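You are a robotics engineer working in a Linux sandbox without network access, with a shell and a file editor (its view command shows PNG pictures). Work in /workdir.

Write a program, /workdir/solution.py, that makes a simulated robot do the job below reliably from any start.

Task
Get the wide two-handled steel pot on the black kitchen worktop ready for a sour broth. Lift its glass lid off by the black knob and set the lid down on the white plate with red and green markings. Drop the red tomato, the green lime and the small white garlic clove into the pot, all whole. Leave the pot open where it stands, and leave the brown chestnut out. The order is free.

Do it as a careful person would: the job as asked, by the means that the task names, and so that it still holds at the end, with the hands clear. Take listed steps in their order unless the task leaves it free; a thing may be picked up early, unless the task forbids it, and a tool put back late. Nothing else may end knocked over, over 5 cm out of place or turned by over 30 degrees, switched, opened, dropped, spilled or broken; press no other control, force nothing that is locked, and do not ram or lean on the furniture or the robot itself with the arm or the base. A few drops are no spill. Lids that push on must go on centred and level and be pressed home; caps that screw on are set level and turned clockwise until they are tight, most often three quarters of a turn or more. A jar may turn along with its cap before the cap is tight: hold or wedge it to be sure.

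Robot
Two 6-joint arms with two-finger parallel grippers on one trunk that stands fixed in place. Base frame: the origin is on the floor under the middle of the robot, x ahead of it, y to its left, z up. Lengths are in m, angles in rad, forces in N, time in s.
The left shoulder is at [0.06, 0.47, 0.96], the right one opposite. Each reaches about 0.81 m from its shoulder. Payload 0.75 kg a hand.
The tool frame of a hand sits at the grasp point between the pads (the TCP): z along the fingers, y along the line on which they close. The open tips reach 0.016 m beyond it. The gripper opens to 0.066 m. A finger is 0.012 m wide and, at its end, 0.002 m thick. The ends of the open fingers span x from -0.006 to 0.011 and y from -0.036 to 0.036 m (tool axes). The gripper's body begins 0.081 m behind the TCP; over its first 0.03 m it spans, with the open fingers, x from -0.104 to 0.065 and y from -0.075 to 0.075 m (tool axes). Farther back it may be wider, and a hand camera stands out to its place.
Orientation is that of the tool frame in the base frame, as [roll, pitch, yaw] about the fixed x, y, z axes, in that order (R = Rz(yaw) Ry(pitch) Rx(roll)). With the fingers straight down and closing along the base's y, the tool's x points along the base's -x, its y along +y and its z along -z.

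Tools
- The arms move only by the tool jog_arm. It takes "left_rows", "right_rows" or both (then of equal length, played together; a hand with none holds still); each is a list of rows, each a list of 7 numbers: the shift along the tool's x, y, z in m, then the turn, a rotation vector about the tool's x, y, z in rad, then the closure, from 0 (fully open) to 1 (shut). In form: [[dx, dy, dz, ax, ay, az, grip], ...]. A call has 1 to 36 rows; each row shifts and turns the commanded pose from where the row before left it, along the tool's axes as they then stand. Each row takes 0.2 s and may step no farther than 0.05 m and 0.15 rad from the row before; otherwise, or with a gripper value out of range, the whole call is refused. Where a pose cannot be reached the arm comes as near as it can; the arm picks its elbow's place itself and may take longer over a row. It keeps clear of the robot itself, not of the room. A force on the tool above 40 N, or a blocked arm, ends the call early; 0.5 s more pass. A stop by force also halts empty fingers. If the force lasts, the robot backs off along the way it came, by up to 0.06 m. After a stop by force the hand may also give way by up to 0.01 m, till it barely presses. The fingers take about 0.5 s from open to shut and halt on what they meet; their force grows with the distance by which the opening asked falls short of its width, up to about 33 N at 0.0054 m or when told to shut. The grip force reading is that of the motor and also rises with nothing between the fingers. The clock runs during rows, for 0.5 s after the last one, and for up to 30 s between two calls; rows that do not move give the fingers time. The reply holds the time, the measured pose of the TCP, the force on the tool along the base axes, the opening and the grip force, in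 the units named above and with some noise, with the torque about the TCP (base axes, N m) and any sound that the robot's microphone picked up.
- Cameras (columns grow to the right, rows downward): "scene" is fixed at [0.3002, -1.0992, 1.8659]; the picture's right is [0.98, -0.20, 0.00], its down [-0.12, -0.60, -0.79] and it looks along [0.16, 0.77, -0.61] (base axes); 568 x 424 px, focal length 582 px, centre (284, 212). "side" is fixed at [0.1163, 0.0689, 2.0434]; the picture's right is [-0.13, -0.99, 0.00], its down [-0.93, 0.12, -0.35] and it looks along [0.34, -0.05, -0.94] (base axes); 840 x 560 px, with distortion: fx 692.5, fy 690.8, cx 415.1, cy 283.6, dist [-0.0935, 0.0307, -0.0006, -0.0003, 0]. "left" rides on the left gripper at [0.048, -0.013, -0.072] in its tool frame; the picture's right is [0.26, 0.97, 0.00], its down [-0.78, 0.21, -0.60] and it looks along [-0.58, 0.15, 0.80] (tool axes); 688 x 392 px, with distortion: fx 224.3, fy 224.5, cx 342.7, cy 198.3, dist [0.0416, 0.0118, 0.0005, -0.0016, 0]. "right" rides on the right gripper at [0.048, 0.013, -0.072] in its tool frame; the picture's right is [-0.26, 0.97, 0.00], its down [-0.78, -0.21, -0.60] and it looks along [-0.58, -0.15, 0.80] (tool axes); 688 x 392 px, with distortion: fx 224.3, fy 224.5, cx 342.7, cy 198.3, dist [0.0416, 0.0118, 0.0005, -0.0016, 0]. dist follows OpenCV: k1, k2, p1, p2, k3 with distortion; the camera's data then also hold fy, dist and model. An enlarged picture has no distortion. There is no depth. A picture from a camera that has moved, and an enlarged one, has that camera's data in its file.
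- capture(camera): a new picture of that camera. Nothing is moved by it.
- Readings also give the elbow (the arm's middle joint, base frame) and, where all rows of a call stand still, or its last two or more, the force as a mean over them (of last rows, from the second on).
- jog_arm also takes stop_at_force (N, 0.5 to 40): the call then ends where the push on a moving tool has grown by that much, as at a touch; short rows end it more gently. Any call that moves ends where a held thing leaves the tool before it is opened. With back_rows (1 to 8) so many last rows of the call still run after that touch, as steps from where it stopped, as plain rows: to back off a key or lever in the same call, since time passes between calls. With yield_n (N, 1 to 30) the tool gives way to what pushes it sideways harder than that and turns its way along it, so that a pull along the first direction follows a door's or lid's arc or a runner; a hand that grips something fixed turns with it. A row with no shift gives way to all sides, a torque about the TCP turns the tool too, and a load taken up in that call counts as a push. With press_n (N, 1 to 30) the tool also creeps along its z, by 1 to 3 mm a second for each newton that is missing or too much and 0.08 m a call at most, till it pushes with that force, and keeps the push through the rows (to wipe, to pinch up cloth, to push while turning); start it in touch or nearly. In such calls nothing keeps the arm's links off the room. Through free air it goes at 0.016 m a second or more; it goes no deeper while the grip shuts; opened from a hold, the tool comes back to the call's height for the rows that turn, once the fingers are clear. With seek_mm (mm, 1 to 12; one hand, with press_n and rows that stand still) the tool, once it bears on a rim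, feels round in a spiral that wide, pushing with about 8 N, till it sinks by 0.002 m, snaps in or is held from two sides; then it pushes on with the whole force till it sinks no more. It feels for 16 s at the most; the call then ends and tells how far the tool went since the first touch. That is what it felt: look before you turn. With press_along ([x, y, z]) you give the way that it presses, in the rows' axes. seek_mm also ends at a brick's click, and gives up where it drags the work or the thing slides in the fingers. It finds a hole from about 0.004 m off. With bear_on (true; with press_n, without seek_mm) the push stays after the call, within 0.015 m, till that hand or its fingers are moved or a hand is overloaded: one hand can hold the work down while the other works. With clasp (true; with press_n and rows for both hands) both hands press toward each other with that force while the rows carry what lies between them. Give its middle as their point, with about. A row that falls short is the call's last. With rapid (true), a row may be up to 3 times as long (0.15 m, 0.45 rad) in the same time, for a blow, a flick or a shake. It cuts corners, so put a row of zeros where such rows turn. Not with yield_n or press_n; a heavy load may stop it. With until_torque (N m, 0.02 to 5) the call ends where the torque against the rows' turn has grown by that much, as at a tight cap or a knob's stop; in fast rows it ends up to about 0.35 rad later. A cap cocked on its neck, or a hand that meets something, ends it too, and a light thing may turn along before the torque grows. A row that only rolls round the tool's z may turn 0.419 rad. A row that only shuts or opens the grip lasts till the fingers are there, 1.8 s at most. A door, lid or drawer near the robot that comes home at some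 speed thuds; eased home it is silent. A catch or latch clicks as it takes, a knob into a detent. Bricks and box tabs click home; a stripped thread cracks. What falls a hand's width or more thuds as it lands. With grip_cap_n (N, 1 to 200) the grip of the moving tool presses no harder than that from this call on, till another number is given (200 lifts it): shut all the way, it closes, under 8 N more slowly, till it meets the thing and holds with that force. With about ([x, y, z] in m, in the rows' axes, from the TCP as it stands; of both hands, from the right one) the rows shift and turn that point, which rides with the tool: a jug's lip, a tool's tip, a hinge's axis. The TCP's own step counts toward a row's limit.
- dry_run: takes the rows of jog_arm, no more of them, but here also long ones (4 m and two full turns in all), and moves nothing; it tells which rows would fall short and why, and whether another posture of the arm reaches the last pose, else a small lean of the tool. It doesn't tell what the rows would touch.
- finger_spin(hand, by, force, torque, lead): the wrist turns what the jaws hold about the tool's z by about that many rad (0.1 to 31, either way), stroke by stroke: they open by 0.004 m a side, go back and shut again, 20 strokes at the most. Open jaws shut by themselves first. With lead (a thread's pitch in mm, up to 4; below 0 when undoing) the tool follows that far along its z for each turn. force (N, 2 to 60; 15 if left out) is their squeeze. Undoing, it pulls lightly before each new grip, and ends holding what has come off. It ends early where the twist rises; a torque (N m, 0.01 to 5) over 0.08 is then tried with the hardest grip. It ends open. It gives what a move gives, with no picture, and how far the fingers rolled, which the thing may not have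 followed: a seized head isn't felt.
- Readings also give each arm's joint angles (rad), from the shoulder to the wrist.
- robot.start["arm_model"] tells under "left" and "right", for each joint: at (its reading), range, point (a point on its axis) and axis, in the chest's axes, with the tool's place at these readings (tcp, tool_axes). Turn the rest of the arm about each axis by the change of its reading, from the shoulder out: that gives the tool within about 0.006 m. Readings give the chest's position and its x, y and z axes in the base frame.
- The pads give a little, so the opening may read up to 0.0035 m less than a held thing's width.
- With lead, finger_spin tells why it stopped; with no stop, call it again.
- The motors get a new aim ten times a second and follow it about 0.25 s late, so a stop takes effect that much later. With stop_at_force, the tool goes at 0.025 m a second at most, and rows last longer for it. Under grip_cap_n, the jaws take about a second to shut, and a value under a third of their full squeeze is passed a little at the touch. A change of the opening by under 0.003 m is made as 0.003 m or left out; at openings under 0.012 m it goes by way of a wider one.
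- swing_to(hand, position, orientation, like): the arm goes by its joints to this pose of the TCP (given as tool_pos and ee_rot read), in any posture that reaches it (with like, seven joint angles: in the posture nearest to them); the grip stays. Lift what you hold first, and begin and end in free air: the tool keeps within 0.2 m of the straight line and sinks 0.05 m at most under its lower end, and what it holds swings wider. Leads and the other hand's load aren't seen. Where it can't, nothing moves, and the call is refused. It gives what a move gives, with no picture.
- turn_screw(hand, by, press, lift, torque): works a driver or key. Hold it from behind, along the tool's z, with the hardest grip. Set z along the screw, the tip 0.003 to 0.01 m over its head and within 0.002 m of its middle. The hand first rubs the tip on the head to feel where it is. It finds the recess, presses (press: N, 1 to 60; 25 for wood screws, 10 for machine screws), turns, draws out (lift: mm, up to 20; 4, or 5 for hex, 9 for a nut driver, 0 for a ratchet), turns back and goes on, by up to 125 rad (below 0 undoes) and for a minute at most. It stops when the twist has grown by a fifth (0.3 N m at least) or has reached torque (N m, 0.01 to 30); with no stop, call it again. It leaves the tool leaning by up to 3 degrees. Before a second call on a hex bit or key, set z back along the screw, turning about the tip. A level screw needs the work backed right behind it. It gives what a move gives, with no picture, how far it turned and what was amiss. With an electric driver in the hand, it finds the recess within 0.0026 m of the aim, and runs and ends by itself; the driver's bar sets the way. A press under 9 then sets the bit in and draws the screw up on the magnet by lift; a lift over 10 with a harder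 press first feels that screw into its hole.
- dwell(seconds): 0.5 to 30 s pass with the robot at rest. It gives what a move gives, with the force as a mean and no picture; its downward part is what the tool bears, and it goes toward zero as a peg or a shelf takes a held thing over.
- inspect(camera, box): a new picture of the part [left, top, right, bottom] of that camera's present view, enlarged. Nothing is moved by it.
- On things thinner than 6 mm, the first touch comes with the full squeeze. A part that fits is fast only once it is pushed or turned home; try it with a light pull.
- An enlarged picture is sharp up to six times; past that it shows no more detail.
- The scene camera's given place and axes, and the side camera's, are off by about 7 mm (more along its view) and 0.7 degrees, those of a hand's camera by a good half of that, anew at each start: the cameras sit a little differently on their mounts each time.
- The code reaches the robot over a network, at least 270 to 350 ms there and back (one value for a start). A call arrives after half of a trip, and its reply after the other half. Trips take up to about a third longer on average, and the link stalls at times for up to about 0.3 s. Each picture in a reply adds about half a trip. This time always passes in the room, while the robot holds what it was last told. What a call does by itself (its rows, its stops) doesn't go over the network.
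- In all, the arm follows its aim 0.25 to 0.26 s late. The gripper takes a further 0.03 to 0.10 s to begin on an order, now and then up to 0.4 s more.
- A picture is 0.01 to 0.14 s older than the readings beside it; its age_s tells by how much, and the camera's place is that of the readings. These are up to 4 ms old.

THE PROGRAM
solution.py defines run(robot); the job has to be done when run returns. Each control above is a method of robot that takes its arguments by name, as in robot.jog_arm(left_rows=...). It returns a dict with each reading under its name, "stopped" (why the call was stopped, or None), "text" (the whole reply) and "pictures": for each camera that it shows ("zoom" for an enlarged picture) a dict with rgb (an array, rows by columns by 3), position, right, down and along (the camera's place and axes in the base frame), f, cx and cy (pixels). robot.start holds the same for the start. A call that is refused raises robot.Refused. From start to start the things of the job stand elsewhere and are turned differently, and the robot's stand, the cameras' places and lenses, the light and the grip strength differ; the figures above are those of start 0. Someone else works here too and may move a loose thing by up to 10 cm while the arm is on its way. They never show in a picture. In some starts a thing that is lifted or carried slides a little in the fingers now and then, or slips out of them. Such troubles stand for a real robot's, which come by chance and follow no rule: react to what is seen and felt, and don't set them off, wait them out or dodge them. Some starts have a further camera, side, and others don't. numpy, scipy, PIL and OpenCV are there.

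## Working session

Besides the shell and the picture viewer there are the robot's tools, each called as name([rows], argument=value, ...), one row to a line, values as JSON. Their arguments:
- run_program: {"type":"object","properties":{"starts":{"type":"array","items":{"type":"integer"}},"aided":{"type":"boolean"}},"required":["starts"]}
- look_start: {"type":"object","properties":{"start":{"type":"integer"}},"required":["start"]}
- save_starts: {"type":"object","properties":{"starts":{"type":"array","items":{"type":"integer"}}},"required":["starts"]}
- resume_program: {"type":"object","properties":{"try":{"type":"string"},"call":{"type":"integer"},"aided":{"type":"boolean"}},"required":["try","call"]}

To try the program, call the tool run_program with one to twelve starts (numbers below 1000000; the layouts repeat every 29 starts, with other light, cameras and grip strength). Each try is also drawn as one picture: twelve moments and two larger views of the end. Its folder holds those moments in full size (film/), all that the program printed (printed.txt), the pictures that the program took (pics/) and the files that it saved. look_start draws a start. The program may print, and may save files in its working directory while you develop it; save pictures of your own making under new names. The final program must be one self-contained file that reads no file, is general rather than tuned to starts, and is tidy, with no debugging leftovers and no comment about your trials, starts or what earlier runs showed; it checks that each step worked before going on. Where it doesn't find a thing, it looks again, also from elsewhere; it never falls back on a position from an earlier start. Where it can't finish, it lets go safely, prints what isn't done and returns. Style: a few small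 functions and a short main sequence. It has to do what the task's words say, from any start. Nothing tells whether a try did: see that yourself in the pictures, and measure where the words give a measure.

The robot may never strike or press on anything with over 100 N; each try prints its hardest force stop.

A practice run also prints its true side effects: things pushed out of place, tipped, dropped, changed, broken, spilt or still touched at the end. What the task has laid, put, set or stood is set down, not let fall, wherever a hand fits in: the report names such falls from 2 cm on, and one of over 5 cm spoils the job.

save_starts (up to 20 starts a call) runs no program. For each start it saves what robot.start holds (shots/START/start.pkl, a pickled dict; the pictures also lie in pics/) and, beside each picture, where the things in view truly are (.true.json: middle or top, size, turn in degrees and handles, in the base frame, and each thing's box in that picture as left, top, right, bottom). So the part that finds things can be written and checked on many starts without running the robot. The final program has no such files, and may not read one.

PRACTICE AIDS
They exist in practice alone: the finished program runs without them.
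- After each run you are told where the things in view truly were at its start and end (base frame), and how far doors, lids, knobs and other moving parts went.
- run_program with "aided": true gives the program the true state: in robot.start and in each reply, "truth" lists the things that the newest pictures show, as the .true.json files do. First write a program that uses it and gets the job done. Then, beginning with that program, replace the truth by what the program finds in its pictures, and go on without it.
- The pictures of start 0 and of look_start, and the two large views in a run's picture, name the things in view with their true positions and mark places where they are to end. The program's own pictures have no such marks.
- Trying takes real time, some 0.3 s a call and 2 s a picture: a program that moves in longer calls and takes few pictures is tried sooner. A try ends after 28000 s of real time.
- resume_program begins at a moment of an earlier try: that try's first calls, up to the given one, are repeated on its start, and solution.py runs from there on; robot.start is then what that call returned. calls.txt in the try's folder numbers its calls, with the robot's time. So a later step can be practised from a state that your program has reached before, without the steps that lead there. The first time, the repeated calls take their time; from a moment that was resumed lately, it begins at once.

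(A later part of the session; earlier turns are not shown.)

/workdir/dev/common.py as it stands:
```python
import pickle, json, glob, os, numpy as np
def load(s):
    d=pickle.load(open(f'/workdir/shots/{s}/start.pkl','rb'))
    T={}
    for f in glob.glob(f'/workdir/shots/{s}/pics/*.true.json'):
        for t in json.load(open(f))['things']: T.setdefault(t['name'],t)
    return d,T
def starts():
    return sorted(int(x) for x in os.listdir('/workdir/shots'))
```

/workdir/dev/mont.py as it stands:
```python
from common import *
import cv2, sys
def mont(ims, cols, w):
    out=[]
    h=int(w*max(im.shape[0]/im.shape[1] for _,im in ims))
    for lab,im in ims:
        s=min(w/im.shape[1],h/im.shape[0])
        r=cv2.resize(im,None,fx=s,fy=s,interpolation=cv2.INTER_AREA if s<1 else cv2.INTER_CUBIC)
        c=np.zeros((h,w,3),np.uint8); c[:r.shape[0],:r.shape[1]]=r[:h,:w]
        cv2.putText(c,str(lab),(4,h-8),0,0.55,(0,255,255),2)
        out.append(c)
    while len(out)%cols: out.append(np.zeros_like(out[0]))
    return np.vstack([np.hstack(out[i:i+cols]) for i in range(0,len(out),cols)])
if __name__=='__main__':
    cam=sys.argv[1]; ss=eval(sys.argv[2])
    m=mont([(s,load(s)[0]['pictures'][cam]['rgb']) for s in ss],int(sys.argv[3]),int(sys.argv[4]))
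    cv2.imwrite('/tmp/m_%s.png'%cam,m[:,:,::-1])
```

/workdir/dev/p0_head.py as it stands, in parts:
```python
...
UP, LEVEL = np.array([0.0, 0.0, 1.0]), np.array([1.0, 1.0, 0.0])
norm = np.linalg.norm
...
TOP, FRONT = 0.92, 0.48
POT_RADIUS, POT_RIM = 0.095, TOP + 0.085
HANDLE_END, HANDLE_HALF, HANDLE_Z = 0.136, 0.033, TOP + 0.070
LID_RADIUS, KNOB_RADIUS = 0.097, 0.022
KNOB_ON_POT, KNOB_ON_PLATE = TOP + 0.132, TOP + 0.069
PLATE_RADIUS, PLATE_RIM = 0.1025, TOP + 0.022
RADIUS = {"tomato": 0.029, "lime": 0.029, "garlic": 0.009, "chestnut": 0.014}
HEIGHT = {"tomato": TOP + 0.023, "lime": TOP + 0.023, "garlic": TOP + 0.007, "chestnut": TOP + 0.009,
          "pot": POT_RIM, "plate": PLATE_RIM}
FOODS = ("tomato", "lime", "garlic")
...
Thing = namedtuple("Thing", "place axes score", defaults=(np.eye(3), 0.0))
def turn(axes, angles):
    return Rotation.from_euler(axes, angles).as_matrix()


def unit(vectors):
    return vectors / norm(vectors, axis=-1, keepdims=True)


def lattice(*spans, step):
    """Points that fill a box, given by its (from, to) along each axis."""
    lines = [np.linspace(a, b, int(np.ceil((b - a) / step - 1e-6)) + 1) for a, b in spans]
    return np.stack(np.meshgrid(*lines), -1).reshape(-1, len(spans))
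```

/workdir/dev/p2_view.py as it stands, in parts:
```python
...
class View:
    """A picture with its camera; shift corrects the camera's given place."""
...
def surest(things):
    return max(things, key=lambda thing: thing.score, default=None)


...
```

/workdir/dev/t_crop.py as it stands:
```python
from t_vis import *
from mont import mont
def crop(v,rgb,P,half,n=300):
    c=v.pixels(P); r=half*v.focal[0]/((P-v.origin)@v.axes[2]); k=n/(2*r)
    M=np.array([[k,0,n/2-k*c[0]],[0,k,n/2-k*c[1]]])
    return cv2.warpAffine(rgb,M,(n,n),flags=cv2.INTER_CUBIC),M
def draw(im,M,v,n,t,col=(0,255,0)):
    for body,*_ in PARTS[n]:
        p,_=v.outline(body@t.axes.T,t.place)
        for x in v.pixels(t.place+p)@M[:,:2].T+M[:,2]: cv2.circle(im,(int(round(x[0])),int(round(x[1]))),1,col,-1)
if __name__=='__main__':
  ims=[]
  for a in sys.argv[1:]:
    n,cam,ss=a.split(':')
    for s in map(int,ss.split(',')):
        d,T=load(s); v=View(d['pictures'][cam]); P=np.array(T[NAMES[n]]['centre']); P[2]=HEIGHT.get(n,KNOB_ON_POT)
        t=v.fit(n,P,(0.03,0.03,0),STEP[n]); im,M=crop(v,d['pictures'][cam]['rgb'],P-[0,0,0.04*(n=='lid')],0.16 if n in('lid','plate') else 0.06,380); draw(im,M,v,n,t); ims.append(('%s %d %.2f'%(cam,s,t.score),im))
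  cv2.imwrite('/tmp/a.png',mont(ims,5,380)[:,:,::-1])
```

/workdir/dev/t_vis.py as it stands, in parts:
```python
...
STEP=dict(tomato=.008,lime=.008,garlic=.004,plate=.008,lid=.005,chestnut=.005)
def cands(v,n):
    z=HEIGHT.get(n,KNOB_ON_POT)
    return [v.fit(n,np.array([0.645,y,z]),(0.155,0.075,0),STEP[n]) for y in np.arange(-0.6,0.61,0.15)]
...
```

View /tmp/a.png

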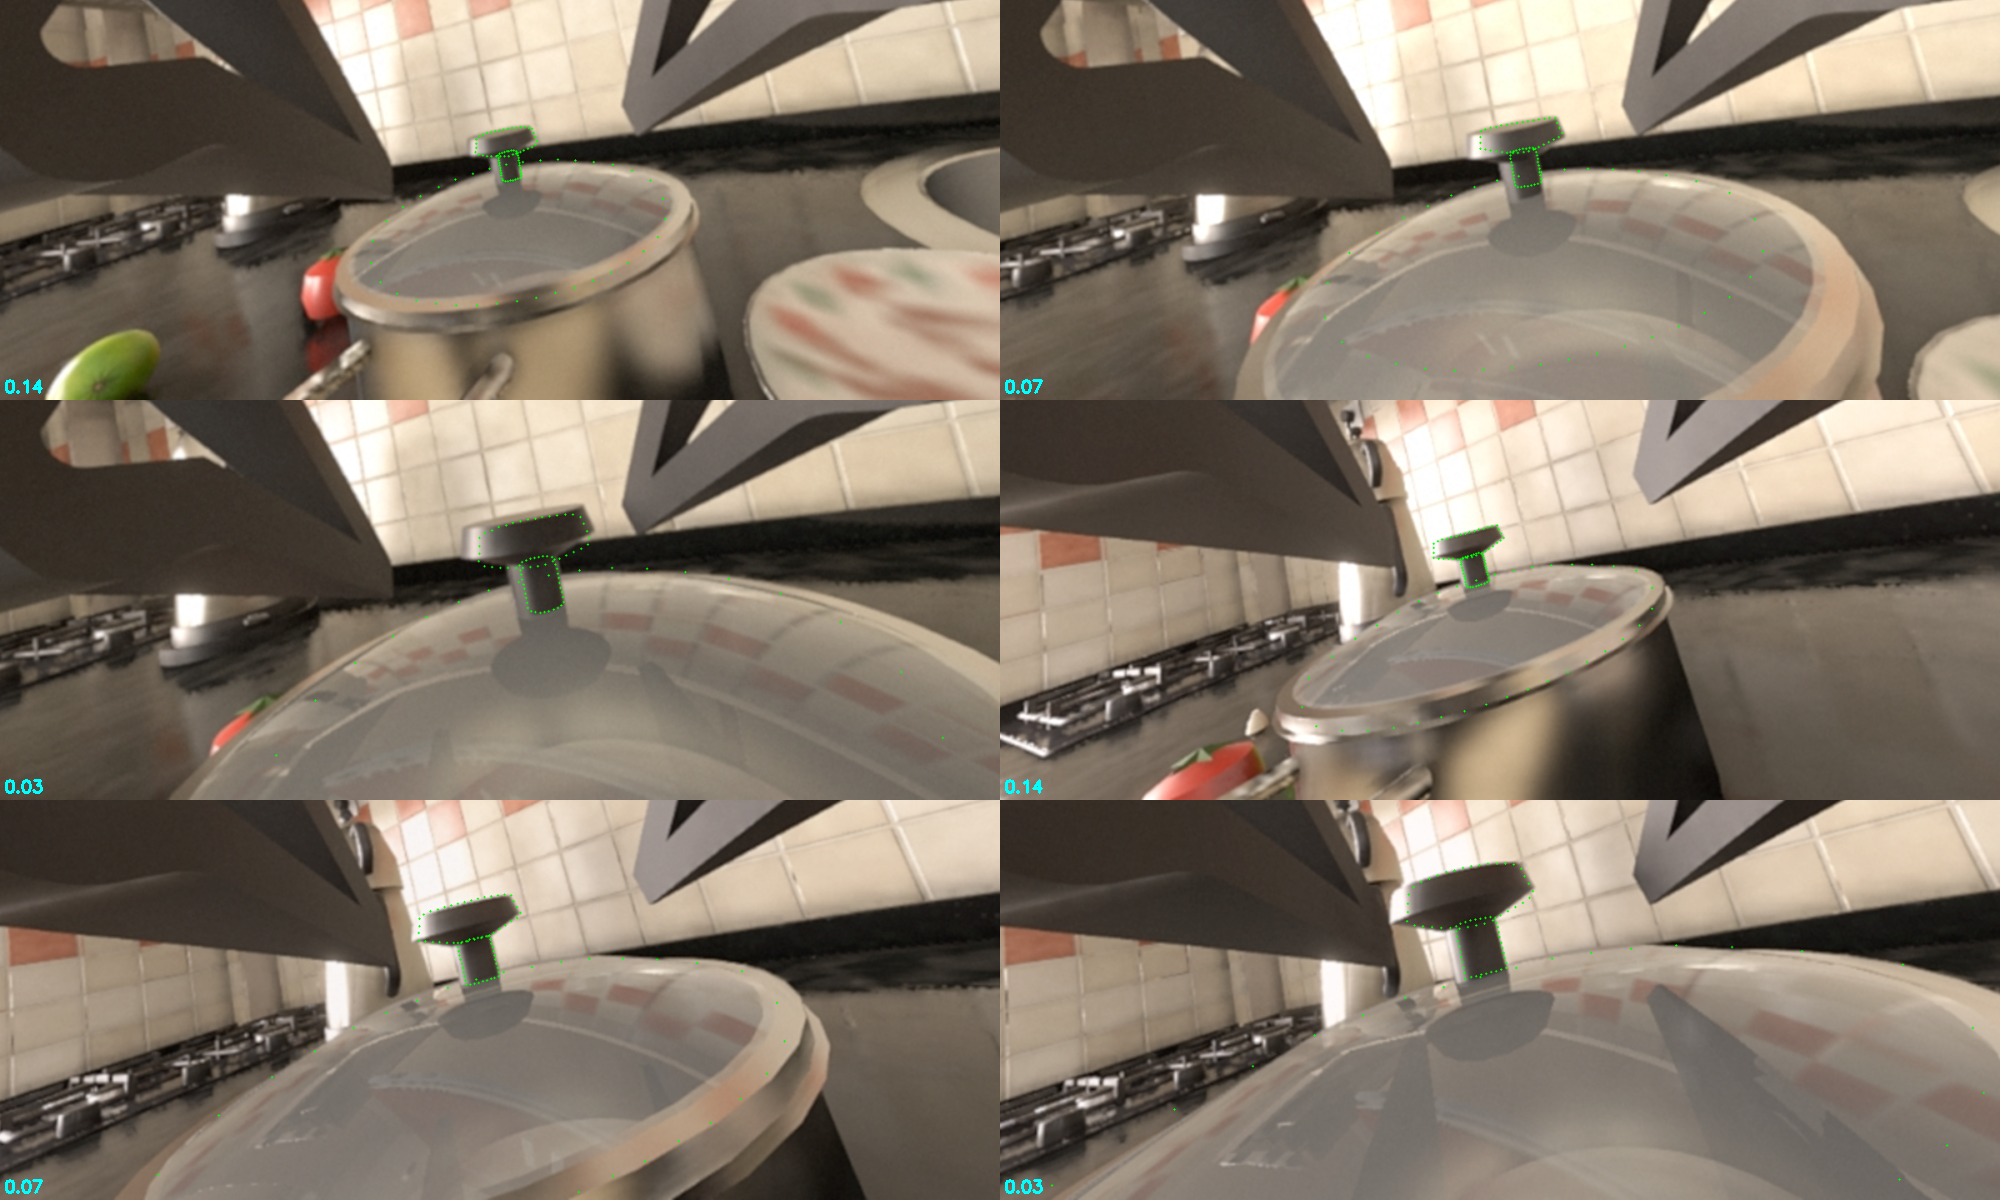

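```bash
cd /workdir/dev; cat > p1_motion.py <<'E'


# ---------------------------------------------------------------- the arms

# How far the soft joints come to rest from their command: by the arm's weight, and by friction either way.
SAG = np.array([0.0, 0.019, 0.004, 0.0, 0.0, 0.0])
FRICTION = np.array([0.003, 0.020, 0.010, 0.006, 0.006, 0.005])


class Trouble(Exception):
    """A step did not go as planned."""


class Arm:
    """One arm: its kinematics, its latest readings and its moves. A pose is (place, axes)."""

    def __init__(self, robot, side):
        self.robot, self.side, self.grip, self.holds = robot, side, 0.0, None
        model = robot.start["arm_model"][side]
        chain = np.array([model["point"][1], model["point"][3], model["point"][5], model["tcp"]])
        self.shoulder = chain[0] + robot.start["chest position"]
        self.upper, self.fore, self.hand = norm(np.diff(chain, axis=0), axis=1)
        self.read(robot.start)
        self.aim, self.sag, self.way, self.camera_shift = self.pose, SAG, np.zeros(6), np.zeros(3)

    def read(self, reply):
        self.pose = (np.array(reply[self.side + "_tool_pos"]), turn("xyz", reply[self.side + "_ee_rot"]))
        self.width, self.stopped = reply[self.side + "_gripper_width"], reply["stopped"]

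    def picture(self):
        return self.robot.capture(camera=self.side)["pictures"][self.side]

    def view(self):
        return View(self.picture(), self.pose[1] @ self.camera_shift)

    def axes_for(self, place, tilt, swing=0.0, roll=0.0):
        """Tool axes with the fingers tilted from straight down, away from the shoulder."""
        x, y, _ = place - self.shoulder
        return turn("ZYZ", [np.arctan2(y, x) + swing, np.pi - tilt, roll])

    def joints(self, pose):
        """Bearing, upper arm's lean, elbow's bend and the three wrist angles of a pose."""
        place, axes = pose
        x, y, z = wrist = place - self.hand * axes[:, 2] - self.shoulder
        cos = (wrist @ wrist - self.upper ** 2 - self.fore ** 2) / (2 * self.upper * self.fore)
        bend = np.arccos(np.clip(cos, -1, 1))
        lean = np.arctan2(np.hypot(x, y), z) - np.arctan2(self.fore * np.sin(bend), self.upper + self.fore * np.cos(bend))
        m = turn("ZY", [np.arctan2(y, x), lean + bend]).T @ axes
        return np.array([np.arctan2(y, x), lean, bend, np.arctan2(m[1, 2], m[0, 2]),
                         np.arccos(np.clip(m[2, 2], -1, 1)), np.arctan2(m[2, 1], -m[2, 0])])

    def pose_at(self, q):
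        fore = turn("ZY", [q[0], q[1] + q[2]])
        axes = fore @ turn("ZYZ", q[3:])
        elbow = self.shoulder + self.upper * turn("ZY", q[:2])[:, 2]
        return elbow + self.fore * fore[:, 2] + self.hand * axes[:, 2], axes

    def reaches(self, pose):
        """Within the joints' ranges, with neither the elbow nor the wrist straight."""
        _, lean, bend, twist, pitch, spin = self.joints(pose)
        return lean < 1.38 and 0.3 < bend < 2.6 and 0.2 < pitch < 2.1 and abs(twist) < 2.3 and abs(spin) < 2.6

    def at_height(self, pose, z):
        """The pose moved to that height, and drawn toward the shoulder where the arm would be stretched."""
        place, axes = pose[0] * LEVEL + z * UP, pose[1]
        while self.joints((place, axes))[2] < 0.5:
            place = place + 0.002 * unit((self.shoulder - place) * LEVEL)
        return place, axes

    def path(self, pose, step):
        """Joint angles along the way to the pose, which is straight unless the hand has to turn."""
        start, goal = self.joints(self.pose), self.joints(pose)
        count = int(max(norm(pose[0] - self.pose[0]) / step, abs(goal - start).max() / 0.09)) + 2
        if not np.allclose(pose[1], self.pose[1], atol=0.08):
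            return np.linspace(start, goal, count)
        return [start] + [self.joints((place, pose[1])) for place in np.linspace(self.pose[0], pose[0], count)[1:]]

    def rows(self, path):
        """The rows that take the arm along the path, leading each joint by as much as it lags."""
        rows = []
        for before, q in zip(path, path[1:]):
            self.way = np.where(abs(q - before) > 0.001, np.sign(q - before), self.way)
            (place, axes), self.aim = self.aim, self.pose_at(q - self.sag + FRICTION * self.way)
            spin = Rotation.from_matrix(axes.T @ self.aim[1]).as_rotvec()
            parts = int(max(norm(self.aim[0] - place) / 0.048, norm(spin) / 0.14)) + 1
            for part in range(parts):
                turned = axes @ Rotation.from_rotvec(spin * part / parts).as_matrix()
                rows.append([*((self.aim[0] - place) @ turned / parts).tolist(), *(spin / parts).tolist(), self.grip])
        return rows

    def jog(self, rows, **options):
        for first in range(0, len(rows), 36):
            self.read(self.robot.jog_arm(**{self.side + "_rows": rows[first:first + 36]}, **options))
            if self.stopped:
                break

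    def move(self, pose, step=0.03):
        """Go to the pose. Friction alone can stop a stretched arm, so a stop gets two more, slower tries."""
        for _ in range(3):
            self.jog(self.rows(self.path(pose, step)))
            q = self.joints(self.pose)
            if self.stopped:
                self.way, step = np.array([0, 1, 0, 0, 0, 0]), min(step, 0.015)
            else:
                self.sag = SAG + np.clip(q - self.joints(self.aim) + FRICTION * self.way - SAG, -0.05, 0.05)
            self.aim = self.pose_at(q - self.sag + FRICTION * self.way)
            if self.holds and self.width < 0.008:
                raise Trouble(f"the {self.holds} slipped out of the fingers")
            if not self.stopped:
                return
        raise Trouble(f"the {self.side} arm was stopped: {self.stopped}")

    def settle(self, pose, step=0.015, within=0.002):
        """Go to the pose and make up for what is still missing."""
        for _ in range(3):
            self.move(pose, step)
            if norm(self.pose[0] - pose[0]) < within:
                break

    def travel(self, pose, z):
        """Go to the pose by way of that height."""
        if self.pose[0][2] < z - 0.01:
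            self.move(self.at_height(self.pose, z), 0.02)
        if pose[0][2] < z - 0.01:
            self.move(self.at_height(pose, z))
        self.move(pose, 0.03)

    def stand(self, inward=0.0, reach=0.32, tilt=0.9):
        """Go to a place high over the worktop's front edge, turned inward by that angle."""
        place = self.shoulder + turn("z", -np.sign(self.shoulder[1]) * inward) @ [reach, 0, 0.21]
        if norm(place - self.pose[0]) > 0.04:
            self.travel((place, self.axes_for(place, tilt)), CLEAR)

    def set_grip(self, closure, **options):
        self.grip = closure
        self.jog([[0, 0, 0, 0, 0, 0, closure]] * 4, **options)
E
cat > p3_plan.py <<'E'


# ---------------------------------------------------------------- room for the hand

def both_sides(x, y, z):
    points = lattice(x, y, z, step=0.016)
    return np.vstack([points, points * [1, -1, 1]])


FINGERTIPS = both_sides((-0.002, 0.008), (0.033, 0.038), (-0.004, 0.016))
HAND = np.vstack([both_sides((-0.012, 0.016), (0.033, 0.048), (-0.030, -0.022)),       # fingers
                  both_sides((-0.024, 0.024), (0.033, 0.058), (-0.066, -0.045)),
                  both_sides((-0.022, 0.022), (0.008, 0.075), (-0.100, -0.068)),       # rail
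                  both_sides((0.043, 0.061), (0.008, 0.024), (-0.088, -0.070)),        # camera
                  both_sides((-0.115, -0.070), (0.008, 0.022), (-0.125, -0.094)),      # bracket
                  both_sides((-0.036, 0.036), (0.012, 0.036), (-0.200, -0.110))[::3]])  # wrist
PADS = np.array([0.003, 0.0, 0.0])


def outside(*overhangs):
    """Distance to a block, from how far a point lies beyond each of its pairs of faces."""
    overhangs = np.array(overhangs)
    return norm(np.maximum(overhangs, 0), axis=0) + np.minimum(overhangs.max(axis=0), 0)


def gaps(points, things):
    """How far each point is from the nearest of the things."""
    z, found = points[:, 2], [np.full(len(points), 0.2)]
    for name, thing in things.items():
        x, y, height = ((points - thing.place) @ thing.axes).T
        radius = np.hypot(x, y)
        if name == "pot":
            found.append(outside(abs(radius - POT_RADIUS + 0.002) - 0.002, z - POT_RIM))
            found.append(outside(POT_RADIUS - abs(x), abs(x) - HANDLE_END, abs(y) - HANDLE_HALF, abs(z - HANDLE_Z) - 0.006))
        elif name == "lid":
            found.append(outside(radius - LID_RADIUS, height + 0.024 + 0.02 * (radius / LID_RADIUS) ** 2))
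            found.append(outside(radius - KNOB_RADIUS, height - 0.006))
        elif name == "plate":
            found.append(outside(radius - PLATE_RADIUS, z - PLATE_RIM))
        else:
            found.append(np.hypot(radius, height) - RADIUS[name])
    return np.min(found, axis=0)


def room(poses, things):
    """The least gap between the hand and the things or the worktop, over those poses."""
    body, tips = (np.vstack([place + points @ axes.T for place, axes in poses]) for points in (HAND, FINGERTIPS))
    return min(gaps(np.vstack([body, tips]), things).min(), body[:, 2].min() - TOP)


def without(things, name):
    return {other: thing for other, thing in things.items() if other != name}


def backed(pose, distance):
    return pose[0] - distance * pose[1][:, 2], pose[1]


def shifted(pose, shift):
    return pose[0] + shift, pose[1]


def grasps(arm, name, things):
    """Ways to hold a thing where it is, as (cost, pose); plain ones cost least."""
    thing = things[name]
    if name == "lid":
        for tilt, swing in itertools.product(np.radians(range(58, 70, 2)), np.radians(range(-40, 41, 10))):
            axes = arm.axes_for(thing.place, tilt, swing)
            if arm.reaches((things["plate"].place * LEVEL + KNOB_ON_PLATE * UP, axes)):
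                yield 2 * tilt + abs(swing), (thing.place - axes @ PADS, axes)
        return
    for tilt, swing, roll in itertools.product(np.radians([25, 32, 39, 45, 50, 55, 60, 63]),
                                               np.radians(range(-60, 61, 12)), np.radians(range(-60, 61, 15))):
        axes = arm.axes_for(thing.place, tilt, swing, roll)
        slant, pose = abs(axes[2, 1]), (thing.place - axes @ PADS, axes)
        cost = 1.5 * abs(tilt - 0.58) + 0.5 * abs(swing) + 0.4 * abs(roll) + 2 * slant
        cost += 0.9 * (name == "lime") * (axes[:, 1] @ thing.axes[:, 0]) ** 2
        too_low = (TOP + 0.002 - pose[0][2] - (FINGERTIPS @ axes[2]).min()) / -axes[2, 2]
        if slant < (0.05 if name == "garlic" else 0.3):
            yield cost, backed(pose, max(too_low, 0.0))
            yield cost + 0.6, backed(pose, max(too_low, 0.01))


def way_in(arm, pose):
    """The poses that the hand passes on its way to a grasp and up from it."""
    way = [backed(pose, d) for d in (0, 0.03, 0.06, 0.1)]
    return way + [arm.at_height(p, p[0][2] + rise) for p in (way[0], way[-1]) for rise in (0.03, 0.07)]


def plan_grasp(arm, name, things):
    """The best way for this arm to take a thing, as (cost, pose); the pose is None if there is none."""
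    best = np.inf, None
    for cost, pose in sorted(grasps(arm, name, things), key=lambda grasp: grasp[0]):
        if cost < best[0] and arm.reaches(pose) and arm.reaches(backed(pose, 0.1)):
            gap = room(way_in(arm, pose), without(things, name))
            cost += 2.5 * max(0, 0.65 - arm.joints(pose)[2]) + 150 * max(0, 0.022 - gap)
            if gap > 0.002 and cost < best[0]:
                best = cost, pose
    return best


def plan_drop(arm, name, things):
    """The pose that holds a food lowest in the pot with room to spare, or None if it is out of reach."""
    pot, best = things["pot"].place * LEVEL, (np.inf, None)
    inward, widest = unit(arm.shoulder * LEVEL - pot), min(0.05, POT_RADIUS - RADIUS[name] - 0.024)
    for z, shift, tilt in itertools.product(POT_RIM + np.arange(-0.03, 0.051, 0.01), np.linspace(-0.015, widest, 7),
                                            np.radians([15, 25, 35, 45, 55, 62, 68, 74])):
        place = pot + shift * inward + z * UP
        pose = place, arm.axes_for(place, tilt)
        cost = z + 0.3 * abs(shift) + 0.005 * tilt + 0.1 * max(0, 0.6 - arm.joints(pose)[2])
        if cost < best[0] and arm.reaches(pose):
            way = [pose, arm.at_height(pose, (z + CARRY) / 2), arm.at_height(pose, CARRY)]
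            if room(way, without(things, name)) > 0.018:
                best = cost, pose
    return best[1]


def plan_relay(arm, other, name, things, grasp):
    """The pose in which to set a food down so that the other arm can take it on, or None."""
    held, best = things[name], (np.inf, None)
    for x, y in lattice((FRONT + 0.05, FRONT + 0.11), (0.14, 0.26), step=0.03) + [0, things["pot"].place[1]]:
        spot = np.array([x, y, held.place[2]])
        bearings = [np.arctan2(*(place - arm.shoulder)[1::-1]) for place in (spot, held.place)]
        swung = turn("z", bearings[0] - bearings[1])
        pose = spot + swung @ (grasp[0] - held.place), swung @ grasp[1]
        if arm.reaches(pose):
            gap = room(way_in(arm, pose), without(things, name))
            cost = plan_grasp(other, name, things | {name: Thing(spot, swung @ held.axes)})[0] if gap > 0.005 else np.inf
            cost += 150 * max(0, 0.022 - gap) + 2.5 * max(0, 0.65 - arm.joints(pose)[2]) - 4 * x
            if cost < best[0]:
                best = cost, pose
    return best[1]
E
sed -i 's/^FOODS = .*/FOODS = ("tomato", "lime", "garlic")\nCARRY, CLEAR = POT_RIM + 0.055, TOP + 0.20   # heights for a hand with a food and for an empty hand/' p0_head.py
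cat > t_plan.py <<'E'
from common import *
import time,sys
exec(''.join(open(f).read() for f in ('p0_head.py','p1_motion.py','p3_plan.py')))
class Rb: pass
def things_of(T):
    th={}
    for n,k in dict(tomato='tomato',lime='lime',garlic='garlic clove',pot='steel pot',plate='breakfast plate').items():
        th[n]=Thing(np.array([*T[k]['centre'][:2],HEIGHT[n]]),turn('z',np.radians(T[k]['yaw'])))
    th['lid']=Thing(th['pot'].place*LEVEL+KNOB_ON_POT*UP)
    return th
def desc(a,n,c,p,th): return '%s%s c%.1f t%.0f g%.0f b%.2f '%(n[0],a.side[0].upper(),c,np.degrees(np.arccos(-p[1][2,2])),1000*room(way_in(a,p),without(th,n)),a.joints(p)[2])
if __name__=='__main__':
  for s in eval(sys.argv[1]):
    d,T=load(s); r=Rb(); r.start=d; th=things_of(T); t0=time.time(); A=[Arm(r,x) for x in ('left','right')]
    c,p=plan_grasp(A[1],'lid',th); line='%2d '%s+(desc(A[1],'Lid',c,p,th) if p else 'NO LID')
    th['lid']=Thing(th['plate'].place*LEVEL+KNOB_ON_PLATE*UP); todo=list(FOODS)
    while todo:
        c,p,a,n=min(((*plan_grasp(a,n,th),a,n) for n in todo for a in A),key=lambda x:x[0]+(x[2].side=='left')*0.5); todo.remove(n)
        if p is None: line+='| NO '+n; continue
        line+='| '+desc(a,n,c,p,th); dp=plan_drop(a,n,th)
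        if dp is None:
            q=plan_relay(a,A[1],n,th,p)
            if q is None: line+='NO RELAY'
            else:
                th[n]=Thing(q[0]*LEVEL+HEIGHT[n]*UP); c,p=plan_grasp(A[1],n,th); line+='RELAY %s '%q[0][:2].round(2)+(desc(A[1],n,c,p,th) if p else 'NO'); a=A[1]; dp=plan_drop(a,n,th)
        if dp is not None: line+='z%.0f b%.2f'%(1000*(dp[0][2]-POT_RIM),a.joints(dp)[2])
        del th[n]
    print(line,'%.1fs'%(time.time()-t0),flush=True)
E
export OMP_NUM_THREADS=1 OPENBLAS_NUM_THREADS=1; (python t_plan.py "range(15)" > /tmp/o1 2>&1 &  python t_plan.py "range(15,29)" > /tmp/o2 2>&1; wait; cat /tmp/o1 /tmp/o2)
```

```text
 0 LR c2.0 t58 g11 b1.25 | gL c0.0 t32 g30 b1.85 z30 b0.55| tL c0.7 t50 g24 b0.64 z30 b0.44| lL c0.7 t32 g35 b0.98 z30 b0.44 2.0s
 1 LR c2.0 t58 g11 b1.12 | gL c0.1 t32 g25 b0.72 z30 b0.49| tL c0.2 t39 g32 b0.73 z30 b0.53| lL c0.4 t32 g35 b0.69 z30 b0.53 2.7s
 2 LR c2.0 t58 g11 b1.08 | gL c0.3 t32 g23 b1.49 z20 b0.63| lL c0.4 t32 g35 b1.36 z20 b0.56| tL c0.5 t50 g22 b0.75 z20 b0.56 2.4s
 3 LR c2.0 t58 g11 b1.34 | gL c0.0 t32 g30 b1.52 RELAY [0.53 0.05] gR c2.0 t50 g15 b0.53 z-30 b0.60| tL c0.2 t39 g32 b0.67 RELAY [0.53 0.01] tR c0.3 t39 g25 b0.66 z-30 b0.58| lL c0.5 t32 g35 b1.02 RELAY [0.53 0.04] lR c0.8 t45 g29 b0.64 z-30 b0.58 11.1s
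 4 LR c2.0 t58 g11 b0.91 | tR c0.2 t39 g32 b0.80 z0 b0.64| gL c0.0 t32 g30 b0.95 RELAY [0.53 0.  ] gR c0.0 t32 g30 b0.66 z0 b0.58| lL c0.8 t39 g32 b0.73 RELAY [ 0.53 -0.  ] lR c0.5 t39 g32 b0.70 z0 b0.64 5.7s
 5 LR c2.0 t58 g11 b0.94 | gL c0.0 t32 g30 b1.33 z30 b0.66| tL c0.0 t32 g35 b1.12 z30 b0.60| lL c0.6 t45 g29 b0.67 z30 b0.60 3.7s
 6 LR c2.0 t58 g11 b1.25 | gL c0.0 t32 g30 b1.80 z30 b0.54| lL c0.0 t32 g35 b1.39 z30 b0.44| tL c0.2 t39 g32 b0.79 z30 b0.44 3.0s
 7 LR c2.0 t58 g11 b0.88 | tL c0.0 t32 g35 b1.20 z40 b0.54| gL c0.0 t32 g30 b1.26 z30 b0.50| lL c0.6 t39 g32 b0.69 z40 b0.54 2.4s
 8 LR c2.0 t58 g11 b0.70 | gL c0.0 t32 g24 b1.03 z30 b0.33| tL c0.2 t25 g26 b0.72 RELAY [0.53 0.07] tR c0.5 t50 g24 b0.64 z10 b0.58| lL c0.7 t32 g35 b1.08 RELAY [0.53 0.07] lR c1.0 t50 g24 b0.62 z10 b0.58 6.6s
 9 LR c2.0 t58 g11 b0.96 | tL c0.0 t32 g35 b0.72 z30 b0.64| gL c0.0 t32 g30 b1.76 z30 b0.61| lL c0.5 t32 g35 b0.90 z30 b0.64 2.3s
10 LR c2.0 t58 g11 b1.23 | gL c0.0 t32 g30 b1.41 z30 b0.60| lL c0.1 t32 g35 b1.18 z30 b0.51| tL c0.6 t50 g22 b0.71 z30 b0.51 6.6s
11 LR c2.0 t58 g11 b1.33 | tR c0.3 t45 g29 b0.65 z-30 b0.73| gL c0.0 t32 g30 b1.58 RELAY [0.53 0.02] gR c0.2 t39 g26 b0.78 z-30 b0.58| lL c0.6 t39 g32 b0.68 RELAY [ 0.53 -0.02] lR c0.4 t32 g35 b0.64 z-30 b0.73 2.5s
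12 LR c2.0 t58 g11 b1.28 | gL c0.0 t32 g30 b1.18 z30 b0.42| tL c0.0 t32 g35 b0.91 RELAY [0.53 0.04] tR c0.4 t45 g23 b0.67 z-30 b0.64| lL c0.6 t32 g35 b0.73 RELAY [0.53 0.07] lR c1.0 t50 g24 b0.65 z-30 b0.64 9.5s
13 LR c2.0 t58 g11 b0.72 | tL c0.0 t32 g22 b0.75 z30 b0.55| gL c0.0 t32 g30 b1.36 z30 b0.61| lL c0.4 t32 g35 b1.13 z30 b0.55 1.9s
14 LR c2.0 t58 g11 b1.05 | tR c0.3 t39 g22 b0.75 z0 b0.66| gL c0.0 t32 g30 b1.51 RELAY [0.53 0.01] gR c0.1 t32 g30 b0.62 z-10 b0.58| lL c0.1 t32 g35 b0.63 RELAY [0.53 0.  ] lR c0.5 t39 g32 b0.65 z0 b0.66 5.1s
15 LR c2.0 t58 g11 b0.66 | tL c0.0 t32 g35 b1.17 RELAY [0.53 0.06] tR c0.6 t50 g23 b0.61 z10 b0.64| gL c0.0 t32 g30 b1.77 RELAY [0.53 0.07] gR c0.6 t45 g23 b0.58 z10 b0.58| lL c0.2 t32 g35 b0.70 RELAY [0.53 0.06] lR c1.0 t50 g23 b0.61 z10 b0.64 12.5s
16 LR c2.0 t58 g11 b0.82 | tL c0.0 t32 g35 b1.22 z10 b0.54| gL c0.6 t32 g22 b0.72 z20 b0.68| lL c0.6 t32 g35 b1.19 z10 b0.54 2.5s
17 LR c2.0 t58 g11 b0.65 | gL c0.0 t32 g30 b1.29 RELAY [ 0.53 -0.  ] gR c0.4 t39 g26 b0.78 z10 b0.57| lL c0.5 t32 g35 b0.99 NO RELAY| tL c0.0 t32 g35 b0.90 RELAY [0.53 0.02] tR c0.2 t39 g22 b0.62 z10 b0.63 5.5s
18 LR c2.8 t66 g11 b0.45 | tL c0.0 t32 g35 b1.45 z10 b0.68| gL c0.0 t32 g30 b1.36 z10 b0.72| lL c0.0 t32 g35 b1.11 z10 b0.68 2.5s
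19 LR c2.4 t66 g11 b0.62 | gL c0.0 t32 g30 b1.22 z10 b0.59| tL c0.2 t32 g27 b1.18 z10 b0.65| lL c0.6 t32 g35 b1.20 z10 b0.65 2.2s
20 LR c2.0 t58 g11 b1.21 | gL c0.0 t32 g30 b1.63 z30 b0.54| tL c0.5 t32 g19 b0.66 z30 b0.57| lL c0.7 t32 g35 b0.65 z30 b0.57 2.1s
21 LR c2.0 t58 g11 b1.23 | gL c0.0 t32 g30 b1.39 z30 b0.50| tL c0.2 t32 g24 b0.57 z30 b0.53| lL c0.6 t32 g35 b0.78 z30 b0.53 2.2s
22 LR c2.0 t58 g11 b1.41 | gL c0.0 t32 g30 b1.24 NO RELAY| lL c0.1 t32 g35 b0.64 RELAY [0.53 0.01] lR c0.5 t39 g32 b0.66 z-30 b0.71| tL c4.4 t63 g8 b0.33 RELAY [0.52 0.02] tR c0.2 t39 g32 b0.70 z-30 b0.71 13.9s
23 LR c2.0 t58 g11 b1.01 | gL c0.0 t32 g30 b1.67 z20 b0.66| lL c0.6 t32 g35 b0.96 z20 b0.70| tL c0.4 t45 g29 b0.60 z20 b0.70 3.8s
24 LR c2.0 t58 g11 b0.80 | gL c0.0 t32 g30 b1.11 RELAY [0.53 0.02] gR c0.2 t39 g24 b0.79 z0 b0.54| lL c0.5 t32 g35 b0.75 RELAY [0.53 0.07] lR c1.0 t50 g24 b0.62 z10 b0.71| tL c0.4 t50 g24 b0.68 RELAY [0.53 0.01] tR c0.3 t39 g26 b0.67 z10 b0.71 11.6s
25 LR c2.7 t66 g11 b0.49 | lL c0.3 t32 g21 b1.05 z0 b0.55| gL c0.0 t32 g30 b1.26 z0 b0.60| tL c0.3 t32 g24 b0.86 z0 b0.55 2.7s
26 LR c2.1 t60 g11 b0.67 | gL c0.0 t32 g30 b1.15 RELAY [0.53 0.02] gR c0.2 t39 g26 b0.75 z10 b0.64| lL c0.2 t39 g32 b0.80 RELAY [0.53 0.02] lR c0.6 t39 g32 b0.62 z10 b0.59| tL c0.9 t50 g24 b0.46 RELAY [0.53 0.02] tR c0.2 t39 g32 b0.65 z10 b0.59 12.7s
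27 LR c2.0 t58 g11 b0.95 | tL c0.0 t32 g35 b1.31 z20 b0.63| gL c0.2 t32 g25 b1.40 z20 b0.77| lL c0.6 t32 g35 b1.01 z20 b0.63 2.4s
28 LR c2.3 t66 g11 b0.67 | gL c0.0 t32 g30 b1.43 z20 b0.51| tL c0.2 t25 g28 b0.82 z30 b0.67| lL c0.5 t32 g35 b1.26 z30 b0.67 2.4s
```

```bash
cd /workdir/dev; cat > p4_map.py <<'E'


# ---------------------------------------------------------------- keeping track of the things

class Worktop:
    """The things as they were last seen, and the fixed cameras that watch them."""

    def __init__(self, robot):
        self.robot, self.things, self.in_pot, self.empty_spots = robot, {}, set(), []
        self.shifts = {camera: np.zeros(3) for camera in ("side", "scene") if camera in robot.start["pictures"]}

    def views(self):
        return [View(self.robot.capture(camera=camera)["pictures"][camera], shift) for camera, shift in self.shifts.items()]

    def plausible(self, name, thing):
        x, y, _ = thing.place
        if thing.score < SURE[name] or not (FRONT - 0.03 < x < 0.79 and abs(y) < 0.62):
            return False
        if name in ("plate", "chestnut") and "pot" in self.things:
            return apart(thing, self.things["pot"]) > (0.17 if name == "plate" else 0.13)
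        return all(name != other or apart(thing, spot) > 0.04 for other, spot in self.empty_spots)

    def sight(self, name, views, z):
        """The thing at that height, near where it last was, or else anywhere on the worktop."""
        tiles = [(0.635, y) for y in np.arange(-0.525, 0.6, 0.15)]
        if name in self.things:
            tiles = self.things[name].place[:2] + np.array([(0, -0.07), (0, 0.07)])
        found = [view.fit(name, np.array([x, y, z]), (0.155, 0.075, 0), STEP[name]) for view in views for x, y in tiles]
        found = [thing for thing in found if self.plausible(name, thing)]
        return surest(found)

    def update(self, name, views):
        """Look for a thing in the views; False if they don't show it."""
        thing = self.sight(name, views, HEIGHT[name])
        if name == "lid" and thing and "pot" in self.things and not self.covers_pot(thing):
            thing = self.sight(name, views, KNOB_ON_PLATE)
        if thing and name == "pot":
            thing = thing._replace(axes=self.things["pot"].axes)
        if thing:
            self.things[name] = thing
        return thing is not None

    def covers_pot(self, lid):
        return apart(lid, self.things["pot"]) < 0.13

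    def survey(self, *names):
        views = self.views()
        return [name for name in names if self.update(name, views)]

    def shift(self, delta):
        """Take the fixed cameras' error out of all that they saw and will see."""
        self.shifts = {camera: shift + delta for camera, shift in self.shifts.items()}
        self.things = {name: thing._replace(place=thing.place + delta) for name, thing in self.things.items()}
E
cat > t_ch.py <<'E'
from t_crop import *
ims=[]
for s in range(0,29):
  d,T=load(s)
  for cam in ('scene','side'):
    v=View(d['pictures'][cam]); P=np.array(T['steel pot']['centre']); tm=Thing(np.array(T['tomato']['centre'])); pl=np.array(T['breakfast plate']['centre'])
    C=[c for c in cands(v,'chestnut') if norm((c.place-P)[:2])>0.13 and norm((c.place-pl)[:2])>0.13]; C.sort(key=lambda c:-c.score)
    C=[C[0]]+[c for c in C if norm(c.place-C[0].place)>0.03]
    h=v.fit('handles',np.array([*v.fit('lid',P*LEVEL+KNOB_ON_POT*UP,(.04,.04,0),.005).place[:2],POT_RIM]),(0,0,0),0.003)
    print(s,cam,[(c.place[:2].round(3).tolist(),round(float(c.score),2)) for c in C[:2]],'handles err %.0f %.2f'%((np.degrees(np.arctan2(h.axes[1,0],h.axes[0,0]))-T['steel pot']['yaw']+90)%180-90,h.score))
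    im,M=crop(v,d['pictures'][cam]['rgb'],C[0].place,0.06,180); draw(im,M,v,'chestnut',C[0]); ims.append(('%d %.2f'%(s,C[0].score),im))
cv2.imwrite('/tmp/a.png',mont(ims,10,180)[:,:,::-1])
E
python t_ch.py
```

```text
0 scene [([0.609, 0.066], 0.71), ([0.559, -0.527], 0.22)] handles err 5 0.17
0 side [([0.624, 0.07], 0.73), ([0.695, -0.536], 0.29)] handles err 0 0.23
1 scene [([0.601, 0.063], 0.62), ([0.492, -0.641], 0.52)] handles err 2 0.20
1 side [([0.577, 0.068], 0.75), ([0.614, 0.263], 0.31)] handles err 2 0.15
2 scene [([0.638, 0.064], 0.74), ([0.704, 0.183], 0.65)] handles err 5 0.18
2 side [([0.619, 0.078], 0.77), ([0.499, 0.258], 0.32)] handles err 0 0.14
3 scene [([0.579, 0.054], 0.7), ([0.606, 0.074], 0.56)] handles err 0 0.20
3 side [([0.571, 0.039], 0.74), ([0.561, 0.184], 0.63)] handles err 0 0.14
4 scene [([0.531, -0.007], 0.7), ([0.646, 0.151], 0.66)] handles err -1 0.21
4 side [([0.52, 0.021], 0.78), ([0.699, 0.136], 0.48)] handles err -1 0.21
5 scene [([0.539, 0.141], 0.64), ([0.679, 0.078], 0.29)] handles err -2 0.21
5 side [([0.544, 0.141], 0.68), ([0.696, -0.566], 0.28)] handles err -2 0.17
6 scene [([0.581, 0.095], 0.64), ([0.531, 0.039], 0.41)] handles err 0 0.26
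6 side [([0.577, 0.074], 0.76), ([0.496, 0.217], 0.44)] handles err 0 0.17
7 scene [([0.556, 0.16], 0.6), ([0.559, 0.238], 0.41)] handles err 2 0.14
7 side [([0.555, 0.209], 0.7), ([0.491, 0.441], 0.2)] handles err 2 0.19
8 scene [([0.551, 0.074], 0.65), ([0.548, 0.237], 0.33)] handles err -3 0.22
8 side [([0.551, 0.106], 0.77), ([0.542, 0.226], 0.24)] handles err 2 0.19
9 scene [([0.638, 0.154], 0.68), ([0.609, 0.337], 0.5)] handles err 2 0.17
9 side [([0.604, 0.167], 0.75), ([0.581, 0.326], 0.3)] handles err -3 0.14
10 scene [([0.518, 0.118], 0.76), ([0.592, 0.025], 0.74)] handles err 0 0.17
10 side [([0.513, 0.129], 0.76), ([0.579, 0.018], 0.71)] handles err 0 0.28
11 scene [([0.564, -0.009], 0.68), ([0.63, 0.099], 0.32)] handles err -2 0.22
11 side [([0.58, -0.007], 0.63), ([0.653, 0.08], 0.31)] handles err -2 0.17
12 scene [([0.536, 0.098], 0.66), ([0.528, 0.061], 0.62)] handles err -5 0.15
12 side [([0.546, 0.108], 0.77), ([0.548, 0.076], 0.58)] handles err 0 0.27
13 scene [([0.598, 0.132], 0.66), ([0.569, 0.25], 0.57)] handles err 0 0.24
13 side [([0.602, 0.148], 0.74), ([0.619, 0.243], 0.31)] handles err 0 0.25
14 scene [([0.528, -0.025], 0.71), ([0.587, -0.539], 0.61)] handles err -3 0.15
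14 side [([0.544, 0.009], 0.76), ([0.711, 0.092], 0.53)] handles err 2 0.21
15 scene [([0.484, 0.108], 0.71), ([0.513, 0.059], 0.42)] handles err 0 0.23
15 side [([0.494, 0.103], 0.76), ([0.492, 0.366], 0.17)] handles err 0 0.27
16 scene [([0.684, 0.263], 0.61), ([0.516, 0.153], 0.61)] handles err 0 0.14
16 side [([0.543, 0.171], 0.73), ([0.699, 0.244], 0.6)] handles err 0 0.23
17 scene [([0.553, 0.113], 0.68), ([0.549, 0.077], 0.47)] handles err -1 0.25
17 side [([0.571, 0.127], 0.75), ([0.589, 0.22], 0.3)] handles err -1 0.17
18 scene [([0.523, 0.216], 0.72), ([0.708, 0.239], 0.55)] handles err -1 0.19
18 side [([0.507, 0.231], 0.76), ([0.699, -0.557], 0.33)] handles err -1 0.17
19 scene [([0.54, 0.326], 0.77), ([0.556, 0.22], 0.75)] handles err 0 0.19
19 side [([0.573, 0.244], 0.76), ([0.586, 0.206], 0.61)] handles err 0 0.19
20 scene [([0.576, 0.083], 0.67), ([0.486, -0.641], 0.36)] handles err 0 0.19
20 side [([0.581, 0.092], 0.71), ([0.494, 0.304], 0.23)] handles err 0 0.23
21 scene [([0.587, 0.077], 0.66), ([0.753, -0.545], 0.23)] handles err 0 0.15
21 side [([0.584, 0.094], 0.75), ([0.617, 0.226], 0.31)] handles err 0 0.17
22 scene [([0.633, -0.033], 0.68), ([0.701, 0.068], 0.57)] handles err 0 0.21
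22 side [([0.627, -0.027], 0.63), ([0.683, 0.065], 0.55)] handles err 0 0.26
23 scene [([0.656, 0.121], 0.62), ([0.646, 0.081], 0.3)] handles err 5 0.17
23 side [([0.651, 0.109], 0.79), ([0.481, 0.573], 0.25)] handles err 0 0.16
24 scene [([0.689, 0.125], 0.63), ([0.531, -0.069], 0.48)] handles err -3 0.16
24 side [([0.681, 0.144], 0.73), ([0.519, -0.064], 0.48)] handles err 2 0.20
25 scene [([0.633, 0.205], 0.66), ([0.642, 0.24], 0.6)] handles err -3 0.22
25 side [([0.62, 0.264], 0.77), ([0.631, 0.234], 0.47)] handles err 2 0.23
26 scene [([0.622, 0.031], 0.69), ([0.743, 0.116], 0.61)] handles err 0 0.22
26 side [([0.624, 0.036], 0.74), ([0.746, 0.113], 0.6)] handles err 0 0.28
27 scene [([0.522, 0.139], 0.72), ([0.702, 0.217], 0.6)] handles err -30 0.15
27 side [([0.503, 0.153], 0.68), ([0.701, 0.231], 0.59)] handles err 0 0.17
28 scene [([0.555, 0.134], 0.7), ([0.491, 0.219], 0.39)] handles err -5 0.15
28 side [([0.575, 0.151], 0.72), ([0.489, 0.259], 0.41)] handles err 0 0.24
```

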